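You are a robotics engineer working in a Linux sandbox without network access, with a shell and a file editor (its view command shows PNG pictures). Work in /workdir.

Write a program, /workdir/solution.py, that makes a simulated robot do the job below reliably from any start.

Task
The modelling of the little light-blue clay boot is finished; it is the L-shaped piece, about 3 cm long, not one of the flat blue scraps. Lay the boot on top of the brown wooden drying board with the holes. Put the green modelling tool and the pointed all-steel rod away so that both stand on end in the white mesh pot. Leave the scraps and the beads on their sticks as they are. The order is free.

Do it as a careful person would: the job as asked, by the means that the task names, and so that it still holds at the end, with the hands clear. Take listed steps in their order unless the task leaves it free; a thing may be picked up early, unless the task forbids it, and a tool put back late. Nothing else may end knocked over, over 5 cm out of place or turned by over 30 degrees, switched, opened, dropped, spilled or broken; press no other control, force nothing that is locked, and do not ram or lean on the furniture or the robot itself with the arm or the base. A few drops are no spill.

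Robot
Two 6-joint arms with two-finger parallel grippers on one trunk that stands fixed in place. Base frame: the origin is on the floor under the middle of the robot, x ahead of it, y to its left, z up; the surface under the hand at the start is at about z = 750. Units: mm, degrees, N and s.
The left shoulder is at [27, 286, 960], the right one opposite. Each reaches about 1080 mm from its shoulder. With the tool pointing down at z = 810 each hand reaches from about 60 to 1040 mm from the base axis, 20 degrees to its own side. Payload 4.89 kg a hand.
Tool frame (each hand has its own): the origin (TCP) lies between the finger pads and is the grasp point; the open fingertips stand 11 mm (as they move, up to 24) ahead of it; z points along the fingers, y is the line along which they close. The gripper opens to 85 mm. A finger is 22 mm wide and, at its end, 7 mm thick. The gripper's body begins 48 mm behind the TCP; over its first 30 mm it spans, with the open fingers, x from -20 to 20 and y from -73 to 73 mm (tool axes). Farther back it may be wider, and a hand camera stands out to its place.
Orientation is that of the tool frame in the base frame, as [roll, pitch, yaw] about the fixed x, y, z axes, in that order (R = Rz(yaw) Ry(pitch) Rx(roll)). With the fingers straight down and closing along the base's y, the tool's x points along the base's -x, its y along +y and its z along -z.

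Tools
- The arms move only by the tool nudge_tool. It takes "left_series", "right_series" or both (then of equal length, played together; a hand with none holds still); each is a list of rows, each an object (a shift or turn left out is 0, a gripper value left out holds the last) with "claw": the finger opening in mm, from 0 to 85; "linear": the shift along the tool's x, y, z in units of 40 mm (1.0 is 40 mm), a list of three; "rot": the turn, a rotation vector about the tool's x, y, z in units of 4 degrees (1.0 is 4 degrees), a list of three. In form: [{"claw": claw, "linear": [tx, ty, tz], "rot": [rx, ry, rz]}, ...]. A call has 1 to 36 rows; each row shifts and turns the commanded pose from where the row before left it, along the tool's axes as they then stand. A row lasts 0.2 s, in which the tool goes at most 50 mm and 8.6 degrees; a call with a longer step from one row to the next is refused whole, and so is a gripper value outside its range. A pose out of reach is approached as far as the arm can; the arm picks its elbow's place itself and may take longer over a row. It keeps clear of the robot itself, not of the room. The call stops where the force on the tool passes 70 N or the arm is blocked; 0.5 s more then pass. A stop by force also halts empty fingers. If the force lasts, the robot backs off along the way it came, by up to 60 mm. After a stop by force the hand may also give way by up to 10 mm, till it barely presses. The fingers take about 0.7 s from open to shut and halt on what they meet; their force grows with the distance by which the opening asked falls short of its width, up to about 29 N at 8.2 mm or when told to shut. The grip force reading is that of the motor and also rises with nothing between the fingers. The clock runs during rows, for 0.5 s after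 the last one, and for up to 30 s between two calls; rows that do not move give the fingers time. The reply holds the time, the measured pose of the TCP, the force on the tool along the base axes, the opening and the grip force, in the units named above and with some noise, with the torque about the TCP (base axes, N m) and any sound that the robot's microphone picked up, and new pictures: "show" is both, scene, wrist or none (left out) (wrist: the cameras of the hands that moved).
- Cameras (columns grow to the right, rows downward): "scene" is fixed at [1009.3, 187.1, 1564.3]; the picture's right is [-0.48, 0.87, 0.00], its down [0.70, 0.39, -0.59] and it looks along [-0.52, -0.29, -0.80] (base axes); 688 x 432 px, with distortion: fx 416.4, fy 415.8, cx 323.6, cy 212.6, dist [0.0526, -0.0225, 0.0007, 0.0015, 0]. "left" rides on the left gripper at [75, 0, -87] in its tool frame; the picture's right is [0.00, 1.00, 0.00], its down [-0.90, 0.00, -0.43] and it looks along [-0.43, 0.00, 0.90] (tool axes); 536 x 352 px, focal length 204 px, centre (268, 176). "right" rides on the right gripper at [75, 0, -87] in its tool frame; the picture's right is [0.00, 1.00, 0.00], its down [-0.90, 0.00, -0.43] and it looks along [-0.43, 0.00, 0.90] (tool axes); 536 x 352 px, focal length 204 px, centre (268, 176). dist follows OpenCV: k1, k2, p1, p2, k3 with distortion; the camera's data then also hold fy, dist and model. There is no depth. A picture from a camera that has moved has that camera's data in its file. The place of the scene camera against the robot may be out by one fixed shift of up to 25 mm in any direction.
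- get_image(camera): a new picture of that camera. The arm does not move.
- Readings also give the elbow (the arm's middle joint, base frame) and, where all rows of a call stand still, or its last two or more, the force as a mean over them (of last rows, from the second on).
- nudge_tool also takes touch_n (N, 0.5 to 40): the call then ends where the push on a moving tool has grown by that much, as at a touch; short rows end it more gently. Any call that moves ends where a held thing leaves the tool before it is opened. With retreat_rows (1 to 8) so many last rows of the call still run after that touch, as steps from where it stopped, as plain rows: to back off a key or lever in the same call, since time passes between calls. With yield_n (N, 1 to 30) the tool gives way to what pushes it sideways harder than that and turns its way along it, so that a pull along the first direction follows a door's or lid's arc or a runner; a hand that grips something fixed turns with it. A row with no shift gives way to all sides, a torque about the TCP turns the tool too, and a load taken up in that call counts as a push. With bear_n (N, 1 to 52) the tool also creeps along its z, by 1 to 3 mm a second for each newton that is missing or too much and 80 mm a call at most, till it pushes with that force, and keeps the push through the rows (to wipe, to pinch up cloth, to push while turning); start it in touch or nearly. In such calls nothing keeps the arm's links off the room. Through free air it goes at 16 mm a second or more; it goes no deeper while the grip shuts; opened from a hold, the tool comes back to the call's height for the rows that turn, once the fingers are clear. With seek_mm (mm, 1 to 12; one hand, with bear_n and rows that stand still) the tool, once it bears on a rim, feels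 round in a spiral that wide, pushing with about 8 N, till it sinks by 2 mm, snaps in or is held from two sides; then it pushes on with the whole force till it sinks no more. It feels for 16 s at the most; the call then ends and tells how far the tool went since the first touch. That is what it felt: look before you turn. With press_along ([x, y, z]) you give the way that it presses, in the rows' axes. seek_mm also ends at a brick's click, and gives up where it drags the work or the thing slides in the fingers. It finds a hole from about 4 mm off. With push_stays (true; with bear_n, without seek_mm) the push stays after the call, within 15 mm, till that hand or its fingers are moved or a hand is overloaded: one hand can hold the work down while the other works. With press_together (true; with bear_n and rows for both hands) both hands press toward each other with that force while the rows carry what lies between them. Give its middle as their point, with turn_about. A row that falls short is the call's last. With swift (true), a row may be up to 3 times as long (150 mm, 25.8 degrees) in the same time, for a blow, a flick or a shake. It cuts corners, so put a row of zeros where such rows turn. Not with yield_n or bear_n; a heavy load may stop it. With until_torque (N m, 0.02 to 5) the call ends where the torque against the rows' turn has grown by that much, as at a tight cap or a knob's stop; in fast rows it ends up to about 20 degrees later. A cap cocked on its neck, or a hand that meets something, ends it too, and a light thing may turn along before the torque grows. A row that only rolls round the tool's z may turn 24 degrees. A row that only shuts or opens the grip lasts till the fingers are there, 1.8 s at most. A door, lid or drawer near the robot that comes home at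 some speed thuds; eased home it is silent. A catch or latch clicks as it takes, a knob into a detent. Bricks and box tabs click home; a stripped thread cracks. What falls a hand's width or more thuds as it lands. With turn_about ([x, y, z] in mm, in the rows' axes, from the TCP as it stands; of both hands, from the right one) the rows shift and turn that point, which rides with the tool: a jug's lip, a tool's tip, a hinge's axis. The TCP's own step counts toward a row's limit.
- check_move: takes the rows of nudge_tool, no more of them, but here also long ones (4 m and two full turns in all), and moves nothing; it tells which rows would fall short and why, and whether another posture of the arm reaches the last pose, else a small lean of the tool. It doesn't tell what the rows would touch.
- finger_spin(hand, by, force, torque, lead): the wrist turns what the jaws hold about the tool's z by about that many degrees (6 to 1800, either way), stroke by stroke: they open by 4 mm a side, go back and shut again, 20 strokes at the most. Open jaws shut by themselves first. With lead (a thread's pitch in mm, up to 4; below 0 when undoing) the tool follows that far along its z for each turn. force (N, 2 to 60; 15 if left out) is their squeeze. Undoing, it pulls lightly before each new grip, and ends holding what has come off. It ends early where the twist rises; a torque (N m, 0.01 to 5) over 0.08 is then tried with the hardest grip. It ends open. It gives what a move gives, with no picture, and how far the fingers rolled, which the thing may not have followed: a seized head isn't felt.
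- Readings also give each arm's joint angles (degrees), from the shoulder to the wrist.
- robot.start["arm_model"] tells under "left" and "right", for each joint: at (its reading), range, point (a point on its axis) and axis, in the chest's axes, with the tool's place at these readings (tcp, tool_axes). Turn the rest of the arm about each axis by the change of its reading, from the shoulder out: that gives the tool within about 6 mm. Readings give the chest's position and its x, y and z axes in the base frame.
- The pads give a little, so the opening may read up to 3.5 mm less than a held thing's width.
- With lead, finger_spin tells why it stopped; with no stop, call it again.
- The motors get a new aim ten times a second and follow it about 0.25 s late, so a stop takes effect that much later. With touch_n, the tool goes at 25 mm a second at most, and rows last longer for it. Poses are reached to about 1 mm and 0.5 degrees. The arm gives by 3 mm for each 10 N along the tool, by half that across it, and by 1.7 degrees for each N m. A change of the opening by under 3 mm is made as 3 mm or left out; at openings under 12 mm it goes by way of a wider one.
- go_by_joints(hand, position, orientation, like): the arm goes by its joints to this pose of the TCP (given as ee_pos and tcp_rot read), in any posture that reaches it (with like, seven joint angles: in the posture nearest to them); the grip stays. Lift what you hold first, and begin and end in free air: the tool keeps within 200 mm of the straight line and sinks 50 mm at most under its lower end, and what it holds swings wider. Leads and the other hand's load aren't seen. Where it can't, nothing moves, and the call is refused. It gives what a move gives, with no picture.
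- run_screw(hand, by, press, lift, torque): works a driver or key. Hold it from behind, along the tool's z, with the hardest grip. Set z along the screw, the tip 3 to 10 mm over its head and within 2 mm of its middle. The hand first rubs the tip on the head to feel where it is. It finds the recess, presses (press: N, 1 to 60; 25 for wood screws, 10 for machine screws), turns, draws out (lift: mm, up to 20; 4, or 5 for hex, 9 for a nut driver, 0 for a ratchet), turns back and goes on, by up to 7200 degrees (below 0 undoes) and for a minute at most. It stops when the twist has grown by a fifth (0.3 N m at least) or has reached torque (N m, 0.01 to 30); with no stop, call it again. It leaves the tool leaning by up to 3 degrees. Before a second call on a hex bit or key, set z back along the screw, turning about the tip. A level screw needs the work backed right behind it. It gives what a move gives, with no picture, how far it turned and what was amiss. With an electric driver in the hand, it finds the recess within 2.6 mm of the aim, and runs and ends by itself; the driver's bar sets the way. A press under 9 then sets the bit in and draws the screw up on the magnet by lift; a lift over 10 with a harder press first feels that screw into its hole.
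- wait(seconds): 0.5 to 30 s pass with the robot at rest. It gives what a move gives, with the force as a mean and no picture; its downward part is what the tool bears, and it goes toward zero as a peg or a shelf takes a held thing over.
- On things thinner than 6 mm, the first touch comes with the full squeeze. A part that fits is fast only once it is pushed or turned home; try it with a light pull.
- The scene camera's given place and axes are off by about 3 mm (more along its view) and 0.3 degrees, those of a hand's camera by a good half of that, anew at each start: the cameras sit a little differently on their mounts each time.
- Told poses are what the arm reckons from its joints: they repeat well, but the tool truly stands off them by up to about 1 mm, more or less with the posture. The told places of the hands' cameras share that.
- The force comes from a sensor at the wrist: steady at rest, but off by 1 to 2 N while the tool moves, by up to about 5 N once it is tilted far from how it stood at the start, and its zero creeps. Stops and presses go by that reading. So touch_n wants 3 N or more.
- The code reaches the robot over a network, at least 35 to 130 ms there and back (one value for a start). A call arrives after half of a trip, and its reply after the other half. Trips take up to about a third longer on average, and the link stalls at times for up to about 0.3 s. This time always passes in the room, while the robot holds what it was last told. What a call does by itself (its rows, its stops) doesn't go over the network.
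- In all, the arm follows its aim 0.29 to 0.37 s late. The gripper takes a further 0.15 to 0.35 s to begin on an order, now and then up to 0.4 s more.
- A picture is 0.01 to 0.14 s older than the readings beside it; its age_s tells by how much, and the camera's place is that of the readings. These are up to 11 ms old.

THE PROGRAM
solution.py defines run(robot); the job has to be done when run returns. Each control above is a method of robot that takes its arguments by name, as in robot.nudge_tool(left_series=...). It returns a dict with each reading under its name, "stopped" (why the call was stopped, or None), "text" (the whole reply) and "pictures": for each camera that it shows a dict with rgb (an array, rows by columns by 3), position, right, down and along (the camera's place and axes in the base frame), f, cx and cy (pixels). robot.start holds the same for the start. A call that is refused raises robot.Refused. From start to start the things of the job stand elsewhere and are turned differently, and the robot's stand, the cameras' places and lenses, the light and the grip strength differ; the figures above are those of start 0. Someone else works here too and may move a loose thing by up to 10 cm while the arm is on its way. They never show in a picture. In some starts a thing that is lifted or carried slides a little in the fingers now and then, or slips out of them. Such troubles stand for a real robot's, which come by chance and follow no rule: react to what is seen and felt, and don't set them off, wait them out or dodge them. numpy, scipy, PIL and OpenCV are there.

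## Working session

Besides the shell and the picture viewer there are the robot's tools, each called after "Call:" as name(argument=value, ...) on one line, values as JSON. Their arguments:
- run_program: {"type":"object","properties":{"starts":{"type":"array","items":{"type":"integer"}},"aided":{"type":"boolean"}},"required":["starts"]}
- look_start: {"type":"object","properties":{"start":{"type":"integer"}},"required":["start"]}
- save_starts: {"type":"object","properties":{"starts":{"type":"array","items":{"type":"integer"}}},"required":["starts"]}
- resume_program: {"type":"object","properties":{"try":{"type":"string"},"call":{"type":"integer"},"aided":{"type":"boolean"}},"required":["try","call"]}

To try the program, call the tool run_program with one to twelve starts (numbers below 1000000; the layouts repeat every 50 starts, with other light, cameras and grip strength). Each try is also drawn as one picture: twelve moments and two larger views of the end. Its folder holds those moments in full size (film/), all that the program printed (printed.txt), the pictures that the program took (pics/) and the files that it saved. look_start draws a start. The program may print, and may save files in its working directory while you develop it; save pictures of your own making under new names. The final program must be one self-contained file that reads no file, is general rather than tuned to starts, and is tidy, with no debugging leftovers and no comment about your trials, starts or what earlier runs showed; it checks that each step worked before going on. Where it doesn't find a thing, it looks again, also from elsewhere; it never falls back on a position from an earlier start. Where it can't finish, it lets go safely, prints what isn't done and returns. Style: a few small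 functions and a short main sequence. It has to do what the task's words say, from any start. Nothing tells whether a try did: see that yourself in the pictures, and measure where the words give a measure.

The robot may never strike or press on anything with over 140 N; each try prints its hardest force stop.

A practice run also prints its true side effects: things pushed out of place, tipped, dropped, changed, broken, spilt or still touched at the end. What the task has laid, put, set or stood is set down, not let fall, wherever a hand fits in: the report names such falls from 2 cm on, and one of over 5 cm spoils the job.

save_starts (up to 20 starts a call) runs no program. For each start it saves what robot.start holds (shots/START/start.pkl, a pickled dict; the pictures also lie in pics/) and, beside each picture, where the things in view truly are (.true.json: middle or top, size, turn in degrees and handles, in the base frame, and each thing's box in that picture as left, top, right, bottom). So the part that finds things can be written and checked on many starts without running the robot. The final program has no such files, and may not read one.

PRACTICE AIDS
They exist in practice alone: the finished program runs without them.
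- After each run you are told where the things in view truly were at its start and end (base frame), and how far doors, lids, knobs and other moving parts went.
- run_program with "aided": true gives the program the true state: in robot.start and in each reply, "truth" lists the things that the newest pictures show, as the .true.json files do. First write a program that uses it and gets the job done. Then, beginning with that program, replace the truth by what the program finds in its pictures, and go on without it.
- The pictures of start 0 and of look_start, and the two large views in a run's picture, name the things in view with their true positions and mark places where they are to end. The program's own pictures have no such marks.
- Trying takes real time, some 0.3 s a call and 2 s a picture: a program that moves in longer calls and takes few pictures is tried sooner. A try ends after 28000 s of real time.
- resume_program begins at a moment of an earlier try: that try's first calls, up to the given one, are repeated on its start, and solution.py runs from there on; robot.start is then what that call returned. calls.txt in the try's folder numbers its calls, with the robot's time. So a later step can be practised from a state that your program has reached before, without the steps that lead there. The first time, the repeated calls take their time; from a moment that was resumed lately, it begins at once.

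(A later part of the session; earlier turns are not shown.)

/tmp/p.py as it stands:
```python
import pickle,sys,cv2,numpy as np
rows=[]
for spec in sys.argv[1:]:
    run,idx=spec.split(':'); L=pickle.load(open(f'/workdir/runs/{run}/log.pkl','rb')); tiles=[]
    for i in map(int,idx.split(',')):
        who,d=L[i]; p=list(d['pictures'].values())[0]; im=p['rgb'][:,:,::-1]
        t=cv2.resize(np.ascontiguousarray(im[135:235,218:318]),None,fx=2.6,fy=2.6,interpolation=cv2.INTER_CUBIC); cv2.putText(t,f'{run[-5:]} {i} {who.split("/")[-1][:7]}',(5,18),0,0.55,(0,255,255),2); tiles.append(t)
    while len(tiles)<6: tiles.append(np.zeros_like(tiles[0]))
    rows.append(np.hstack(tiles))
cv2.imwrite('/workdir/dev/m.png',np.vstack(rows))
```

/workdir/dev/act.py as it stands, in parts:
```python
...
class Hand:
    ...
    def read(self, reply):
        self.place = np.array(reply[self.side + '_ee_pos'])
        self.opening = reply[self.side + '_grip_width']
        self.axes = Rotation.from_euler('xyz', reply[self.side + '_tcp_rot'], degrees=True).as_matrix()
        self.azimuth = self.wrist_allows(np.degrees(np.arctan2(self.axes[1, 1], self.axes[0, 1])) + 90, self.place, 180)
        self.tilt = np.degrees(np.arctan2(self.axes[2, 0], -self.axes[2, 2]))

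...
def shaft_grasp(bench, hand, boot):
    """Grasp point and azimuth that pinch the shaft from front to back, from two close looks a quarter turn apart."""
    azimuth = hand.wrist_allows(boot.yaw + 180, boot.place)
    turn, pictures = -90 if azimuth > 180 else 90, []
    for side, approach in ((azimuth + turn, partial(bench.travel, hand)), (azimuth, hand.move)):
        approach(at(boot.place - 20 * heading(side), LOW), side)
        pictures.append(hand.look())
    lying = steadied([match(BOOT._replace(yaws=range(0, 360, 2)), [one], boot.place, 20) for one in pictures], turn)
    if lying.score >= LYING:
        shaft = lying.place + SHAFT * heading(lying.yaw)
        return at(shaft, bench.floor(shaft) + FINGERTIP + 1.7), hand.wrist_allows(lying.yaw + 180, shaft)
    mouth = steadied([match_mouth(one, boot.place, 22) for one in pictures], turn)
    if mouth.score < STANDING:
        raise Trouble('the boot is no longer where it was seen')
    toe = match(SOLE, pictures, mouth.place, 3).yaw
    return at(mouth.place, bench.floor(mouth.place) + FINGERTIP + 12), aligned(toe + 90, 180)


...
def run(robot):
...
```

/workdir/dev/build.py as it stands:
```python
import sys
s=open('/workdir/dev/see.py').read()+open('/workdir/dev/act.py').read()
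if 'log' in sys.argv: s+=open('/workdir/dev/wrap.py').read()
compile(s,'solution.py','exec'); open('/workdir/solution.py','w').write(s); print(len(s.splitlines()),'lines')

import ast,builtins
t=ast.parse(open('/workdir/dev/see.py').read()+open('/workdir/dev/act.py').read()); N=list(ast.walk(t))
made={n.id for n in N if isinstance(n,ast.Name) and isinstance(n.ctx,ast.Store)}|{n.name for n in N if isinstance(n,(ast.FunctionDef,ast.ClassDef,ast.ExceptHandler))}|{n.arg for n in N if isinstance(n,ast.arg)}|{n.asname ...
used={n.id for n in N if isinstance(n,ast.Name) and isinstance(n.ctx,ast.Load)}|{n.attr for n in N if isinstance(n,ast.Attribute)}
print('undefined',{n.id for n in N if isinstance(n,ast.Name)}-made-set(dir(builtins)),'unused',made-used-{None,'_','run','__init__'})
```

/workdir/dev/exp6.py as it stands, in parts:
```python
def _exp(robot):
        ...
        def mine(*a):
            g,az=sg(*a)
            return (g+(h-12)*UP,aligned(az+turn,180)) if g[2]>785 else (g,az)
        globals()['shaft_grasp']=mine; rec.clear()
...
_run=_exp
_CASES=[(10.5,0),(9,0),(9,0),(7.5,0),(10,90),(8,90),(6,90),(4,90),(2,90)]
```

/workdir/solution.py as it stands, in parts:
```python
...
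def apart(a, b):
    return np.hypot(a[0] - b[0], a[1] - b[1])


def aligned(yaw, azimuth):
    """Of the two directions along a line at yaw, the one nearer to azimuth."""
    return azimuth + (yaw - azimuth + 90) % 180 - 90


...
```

View /workdir/dev/m.png

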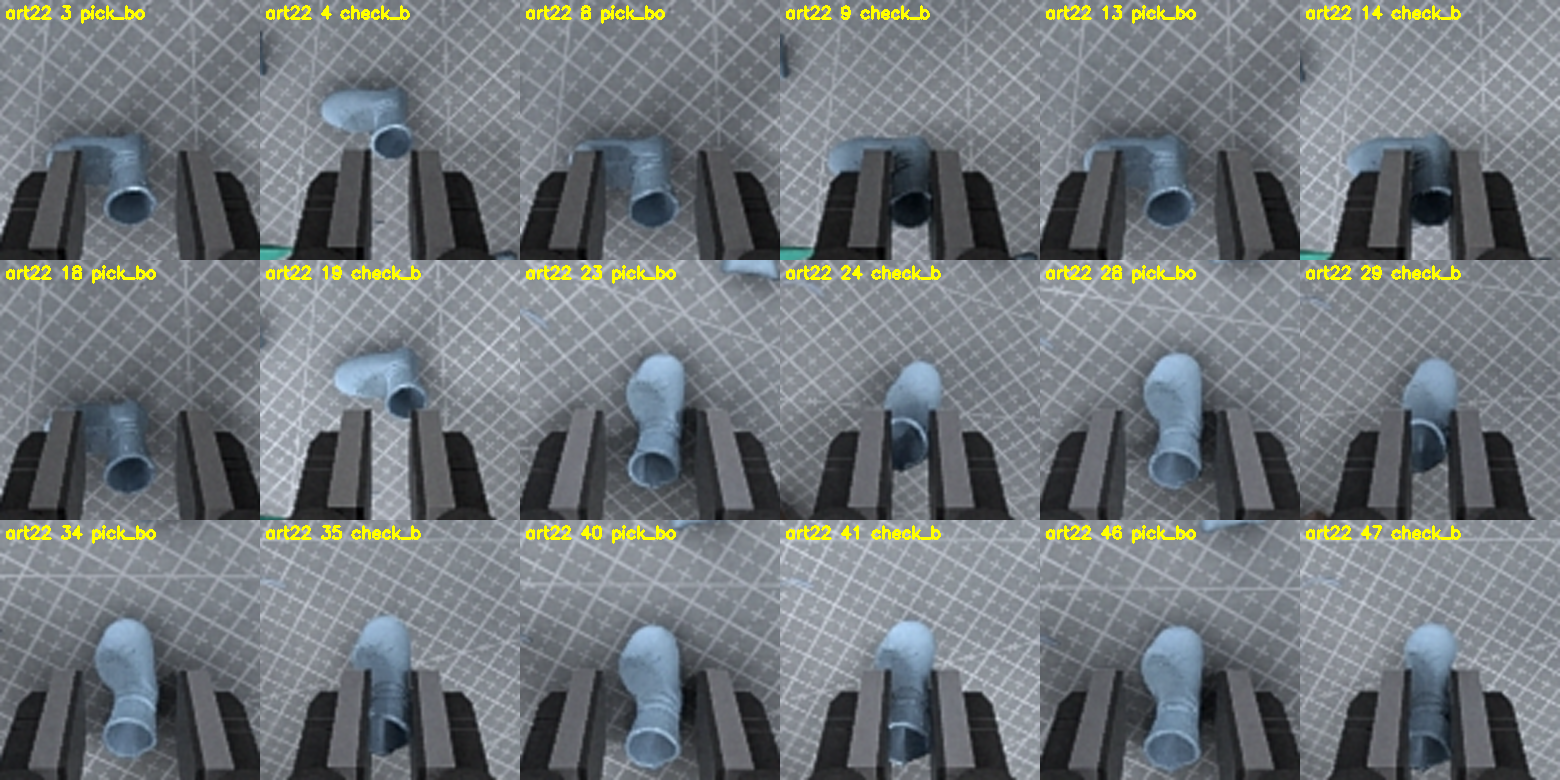

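```bash
cd /workdir; python - <<'E'
s=open('/workdir/dev/act.py').read()
def rep(a,b):
    global s
    assert s.count(a)==1,(a,s.count(a)); s=s.replace(a,b)
rep("FINGERTIP + 12), aligned(toe + 90, 180)","FINGERTIP + 6), aligned(toe, 180)")
rep('''"""Grasp point and azimuth that pinch the shaft from front to back, from two close looks a quarter turn apart."""''','''"""Grasp point and azimuth at the ankle of a lying or standing boot, from two close looks a quarter turn apart."""''')
open('/workdir/dev/act.py','w').write(s)
s=open('/workdir/dev/exp6.py').read()
rep("(h-12)","(h-6)"); rep("g[2]>785","g[2]>781")
s=s[:s.index('_CASES=[')]+"_CASES=[(6,0),(6,0),(6,0),(8,0),(8,0),(4,0),(4,0),(2,0),(2,0)]\n"
open('/workdir/dev/exp6.py','w').write(s)
E
python dev/build.py log && cat dev/exp6.py >> solution.py
```

```text
730 lines
undefined set() unused set()
```

Call:
resume_program(try="036_start6", call=193, aided=true)

```text
start 6: the program ran to its end; ended at 745 s after 231 calls; force stops 0; side effects: none; picture: runs/038_start6/film.png
truly, at the start (base frame, mm): creased clay boot middle [603.0, 22.0, 758.0]; wooden drying board middle [718.0, 156.0, 765.0], turned -108.0 degrees; green modelling tool middle [533.0, -28.0, 756.0], turned 37.0 degrees; pot top [254.0, 37.0, 754.0], turned -53.0 degrees; steel detail rod middle [594.0, -70.0, 756.0], turned 36.0 degrees; tablet next key middle [607.0, -268.0, 852.0], slid to -0.0 (shut 0.0, open 1.0); tablet back key middle [595.0, -256.0, 827.0], slid to -0.0 (shut 0.0, open 1.0); blue clay tub lid middle [695.0, 335.0, 792.0], turned -98.0 degrees; white clay tub lid middle [700.0, 440.0, 792.0], turned -90.0 degrees; white tablet middle [658.0, -194.0, 818.0], turned -136.0 degrees; tablet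 holder middle [661.0, -197.0, 817.0], turned to 0.1 degrees (shut 0.0, open -45.0); lamp head middle [702.0, -90.0, 1115.0], turned to 15.0 degrees (shut 0.0, open 30.0); black clay tub lid middle [795.0, 385.0, 792.0], turned -90.0 degrees; tablet power key middle [577.0, -237.0, 787.0], slid to -0.0 (shut 0.0, open 1.0); white clay tub middle [700.0, 440.0, 772.0], turned -90.0 degrees; pink clay ball middle [580.0, 395.0, 768.0]
truly, at the end (base frame, mm): creased clay boot middle [573.0, 83.0, 759.0]; wooden drying board middle [718.0, 156.0, 765.0], turned -108.0 degrees; green modelling tool middle [533.0, -28.0, 756.0], turned 37.0 degrees; steel detail rod middle [594.0, -70.0, 756.0], turned 36.0 degrees; pointed clay offcut middle [535.0, 71.0, 755.0]; oval clay offcut middle [648.0, 64.0, 755.0]; clay trimming middle [624.0, 8.0, 754.0], turned -90.0 degrees; grey craft mat middle [615.0, 1.0, 751.0], turned -90.0 degrees; clay trimming middle [499.0, 130.0, 754.0], turned -90.0 degrees; clay trimming middle [601.0, -9.0, 753.0], turned -90.0 degrees; clay trimming middle [520.0, 170.0, 753.0], turned -90.0 degrees; big clay offcut middle [602.0, -27.0, 755.0]; pink clay bead middle [720.0, 142.0, 837.0], turned -108.0 degrees; beige clay bead middle [736.0, 188.0, 837.0], turned -108.0 degrees; pink ball stylus middle [809.0, 59.0, 755.0], turned -85.0 degrees; black clay ball middle [588.0, 325.0, 765.0]
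truly, parts that move: tablet next key slides from 0 (shut) to 1 (open) mm: -0 at the start, -0 to -0 on the way, -0 at the end; tablet back key slides from 0 (shut) to 1 (open) mm: -0 at the start, -0 to -0 on the way, -0 at the end; tablet holder turns from 0 (shut) to -45 (open) degrees: 0.1 at the start, 0.1 to 0.1 on the way, 0.1 at the end; lamp head turns from 0 (shut) to 30 (open) degrees: 15 at the start, 15 to 15 on the way, 15 at the end; tablet power key slides from 0 (shut) to 1 (open) mm: -0 at the start, -0 to -0 on the way, -0 at the end; tablet case stand turns from 0 (shut) to -40 (open) degrees: 0 at the start, 0 to 0 on the way, 0 at the end; turntable plate turns from 0 (shut) to 360 (open) degrees: -0 at the start, -0 to -0 on the way, -0 at the end
trouble: the boot is not in the fingers
trouble: the boot is not in the fingers
```

Call:
resume_program(try="036_start22", call=111, aided=true)

```text
start 22: the program ran to its end; ended at 591 s after 203 calls; force stops 0; side effects: none; picture: runs/039_start22/film.png
truly, at the start (base frame, mm): creased clay boot middle [703.0, -78.0, 758.0]; wooden drying board middle [818.0, 56.0, 765.0], turned -108.0 degrees; green modelling tool middle [633.0, -128.0, 756.0], turned 37.0 degrees; pot top [393.0, -494.0, 754.0], turned 50.0 degrees; steel detail rod middle [694.0, -170.0, 756.0], turned 36.0 degrees; large display base middle [650.0, -510.0, 802.0], turned -90.0 degrees; turntable plate middle [650.0, -510.0, 791.0], turned to -0.0 degrees (shut 0.0, open 360.0); pink clay bead middle [820.0, 42.0, 837.0], turned -108.0 degrees; brush pot middle [393.0, -494.0, 799.0], turned 50.0 degrees; beige clay bead middle [836.0, 88.0, 837.0], turned -108.0 degrees; bead bowl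 middle [590.0, -390.0, 767.0], turned -90.0 degrees; pointed clay offcut middle [635.0, -29.0, 755.0]; tablet next key middle [707.0, -368.0, 852.0], slid to -0.0 (shut 0.0, open 1.0); modelling turntable middle [650.0, -510.0, 766.0], turned -90.0 degrees; pink bead stick middle [821.0, 42.0, 796.0], turned -108.0 degrees; tablet back key middle [695.0, -356.0, 827.0], slid to -0.0 (shut 0.0, open 1.0)
truly, at the end (base frame, mm): creased clay boot middle [677.0, -24.0, 758.0]; wooden drying board middle [818.0, 56.0, 765.0], turned -108.0 degrees; green modelling tool middle [633.0, -128.0, 756.0], turned 37.0 degrees; pot top [393.0, -494.0, 754.0], turned 50.0 degrees; steel detail rod middle [694.0, -170.0, 756.0], turned 36.0 degrees; pointed clay offcut middle [635.0, -29.0, 755.0]; clay trimming middle [724.0, -92.0, 754.0], turned -90.0 degrees; grey craft mat middle [715.0, -99.0, 751.0], turned -90.0 degrees; clay trimming middle [701.0, -109.0, 753.0], turned -90.0 degrees; clay trimming middle [599.0, 30.0, 754.0], turned -90.0 degrees; big clay offcut middle [702.0, -127.0, 755.0]; clay trimming middle [620.0, 70.0, 753.0], turned -90.0 degrees; pink clay bead middle [820.0, 42.0, 837.0], turned -108.0 degrees; pink ball stylus middle [909.0, -41.0, 755.0], turned -85.0 degrees; pink tablet case middle [728.0, -262.0, 756.0], turned -136.0 degrees; black clay ball middle [688.0, 225.0, 765.0]
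truly, parts that move: turntable plate turns from 0 (shut) to 360 (open) degrees: -0 at the start, -0 to -0 on the way, -0 at the end; tablet next key slides from 0 (shut) to 1 (open) mm: -0 at the start, -0 to -0 on the way, -0 at the end; tablet back key slides from 0 (shut) to 1 (open) mm: -0 at the start, -0 to -0 on the way, -0 at the end; tablet holder turns from 0 (shut) to -45 (open) degrees: 0.1 at the start, 0.1 to 0.1 on the way, 0.1 at the end
```

```bash
cd /workdir && cut -c1-220 runs/03[89]*/exp.txt; python - <<'E'
import re,subprocess,glob
args=[]
for d in sorted(glob.glob('/workdir/runs/03[89]*')):
    p=[int(x) for l in open(d+'/exp.txt') for x in re.findall(r' p(\d+)',l)[-1:]]
    args.append(d.split('/')[-1]+':'+','.join(map(str,[p[0],p[0]+1,p[3],p[5],p[-1],p[-1]+1])))
subprocess.run(['python','/tmp/p.py']+args)
E
```

```text
6 0 w 9.3 g 0.2 1.2s fz -0.1 al 6.1 lat -0.9 z 782.7 az 250 p3 ok
6 0 w 8.7 g 0.0 1.3s fz 0.4 al 6.2 lat 1.8 z 783.6 az 230 p8 ok
6 0 w 10.5 g 0.1 1.3s fz 0.5 al 4.5 lat 0.0 z 782.6 az 230 p13 | w 10.5 g 0.1 1.3s fz 0.4 al 5.8 lat 0.1 z 782.6 az 220 p16 | w 9.9 g 0.1 1.3s fz 0.1 al 4.6 lat -0.2 z 783.2 az 220 p19 | w 9.3 g 0.2 1.1s fz 0.4 al 5.0 la
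8 0 w 8.7 g 0.0 1.3s fz 0.2 al 3.4 lat -0.1 z 784.9 az 220 p27 ok
8 0 w 9.3 g 0.0 1.3s fz 0.2 al 4.9 lat 0.5 z 784.9 az 220 p32 TROUBLE the boot is not in the fingers
4 0 w 8.7 g 0.5 5.7s fz 0.0 al 6.2 lat 1.8 z 781.9 az 220 p37 ok
4 0 w 9.3 g 0.4 5.8s fz 0.3 al 4.5 lat -0.7 z 781.0 az 220 p42 ok
2 0 w 6.5 g 2.0 1.6s fz 0.0 al 4.7 lat -0.4 z 778.8 az 200 p47 ok
2 0 w 8.7 g 0.0 1.4s fz 0.2 al 4.1 lat 0.0 z 778.4 az 180 p52 TROUBLE the boot is not in the fingers
6 0 w 9.2 g 0.2 1.5s fz -0.4 al 5.2 lat -1.4 z 782.3 az 220 p3 ok
6 0 w 8.8 g 0.4 1.5s fz 0.9 al 5.2 lat -1.3 z 782.2 az 220 p8 ok
6 0 w 8.8 g 0.1 1.8s fz 0.1 al 5.6 lat -2.7 z 783.2 az 220 p13 ok
8 0 w 9.2 g 0.0 1.4s fz 0.9 al 4.9 lat -1.5 z 784.6 az 200 p18 ok
8 0 w 8.8 g 0.0 1.5s fz 0.4 al 5.4 lat 0.3 z 785.1 az 190 p24 ok
4 0 w 9.2 g 0.2 1.4s fz 0.2 al 5.0 lat -1.6 z 781.4 az 200 p30 ok
4 0 w 8.8 g 0.1 1.5s fz 0.0 al 5.4 lat -0.9 z 781.3 az 180 p35 ok
2 0 w 9.2 g 0.4 1.5s fz 0.0 al 4.5 lat -0.7 z 779.5 az 180 p40 ok
2 0 w 9.2 g 0.0 1.5s fz -0.1 al 6.3 lat -1.5 z 779.6 az 180 p45 ok
```

View /workdir/dev/m.png

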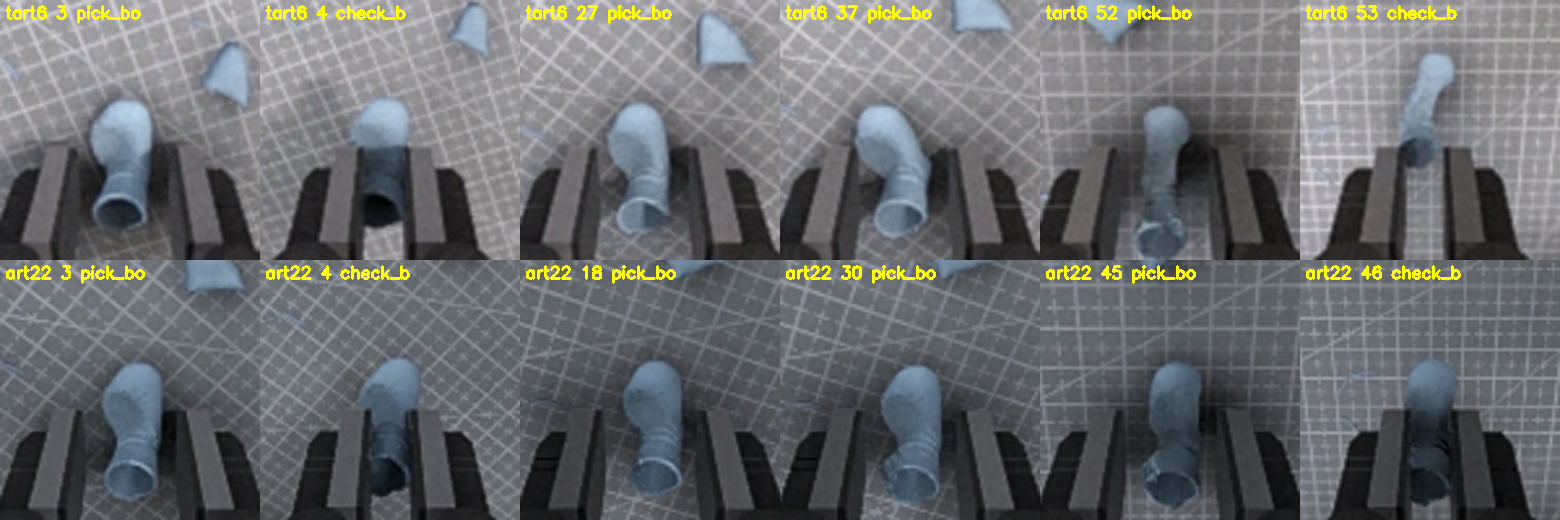

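```bash
cd /workdir && python dev/build.py && awk 'length>120' solution.py; md5sum solution.py; cp solution.py dev/final_r10.py; diff dev/final_r9.py solution.py | grep '^>' | head -90
```

```text
686 lines
undefined set() unused set()
b410a3bae86f99e7a4438a56b0fa34fc  solution.py
> SOLE = Model('boot', clay_blue, [symmetric([(-6, 3), (-2, 5.5), (18, 6), (24, 2.5)])], [758], 3, 0.7,
>              range(0, 360, 10), 0)
> def match_circles(picture, centre, reach, radius, heights, cell):
>     """Best place for level circles at these heights, from edges that follow them."""
>     grid = ground_grid(centre, reach + 1.25 * radius, cell)
>     offsets = ground_grid((0, 0), radius + 4 * cell, cell) @ (1, 1j)
>     band = np.exp(-(0.6 * (np.abs(offsets) - radius) / cell) ** 2)
> def match_pot(picture, centre, reach):
>     """The pot, by its rim and its foot."""
>     return match_circles(picture, centre, reach, POT_RADIUS, (POT_RIM - 1, TABLE + 2), 1.5)
> 
> 
> def match_mouth(picture, centre, reach):
>     """The round opening of a boot that stands on its sole."""
>     return match_circles(picture, centre, reach, 5.3, [MAT_TOP + 26], 0.5)
> 
> 
> SHOULDER = 27, 286      # x and y of the left one
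> WRIST = 165             # how far the wrist is turned to either side
>         self.azimuth = self.wrist_allows(np.degrees(np.arctan2(self.axes[1, 1], self.axes[0, 1])) + 90, self.place, 180)
>     def wrist_allows(self, azimuth, place, limit=WRIST):
>         """The nearest to this azimuth that the wrist can be turned to when the hand is at place."""
>         middle = 180 + np.degrees(np.arctan2(place[1] - SHOULDER[1] * self.outward, place[0] - SHOULDER[0]))
>         return middle + np.clip((azimuth - middle + 180) % 360 - 180, -limit, limit)
> 
> SHAFT = 14.3            # grasp point along the boot's shaft: the pads stay clear of heel and instep
> STANDING = 0.47         # least score of the opening of one that stands on its sole
> def steadied(fits, turn):
>     """One fit out of those in two pictures between which the hand has turned.
> 
>     The camera's offset on its mount turns with the hand, so the two together cancel it."""
>     first, second = fits
>     offset = (first.place - second.place) @ (1, 1j, 0) / (np.exp(1j * np.radians(turn)) - 1)
>     score = (first.score + second.score) / 2 if abs(offset) < 9 else 0
>     return Found(score, second.place - (offset.real, offset.imag, 0), second.yaw)
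> 
> def shaft_grasp(bench, hand, boot):
>     """Grasp point and azimuth at the ankle of a lying or standing boot, from two close looks a quarter turn apart."""
>     azimuth = hand.wrist_allows(boot.yaw + 180, boot.place)
>     turn, pictures = -90 if azimuth > 180 else 90, []
>         pictures.append(hand.look())
>     lying = steadied([match(BOOT._replace(yaws=range(0, 360, 2)), [one], boot.place, 20) for one in pictures], turn)
>     if lying.score >= LYING:
>         shaft = lying.place + SHAFT * heading(lying.yaw)
>         return at(shaft, bench.floor(shaft) + FINGERTIP + 1.7), hand.wrist_allows(lying.yaw + 180, shaft)
>     mouth = steadied([match_mouth(one, boot.place, 22) for one in pictures], turn)
>     if mouth.score < STANDING:
>         raise Trouble('the boot is no longer where it was seen')
>     toe = match(SOLE, pictures, mouth.place, 3).yaw
>     return at(mouth.place, bench.floor(mouth.place) + FINGERTIP + 6), aligned(toe, 180)
>         hand.move(at(grasp, LOW), azimuth, 0)
>     azimuth = found.yaw + (180 if hold > 0 else 0)
>     bench.travel(hand, at(over, height), hand.wrist_allows(azimuth, over))
>     return grasp, hand.wrist_allows(azimuth, grasp), attitude(azimuth).T @ (far_end - grasp - 21 * UP)
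```

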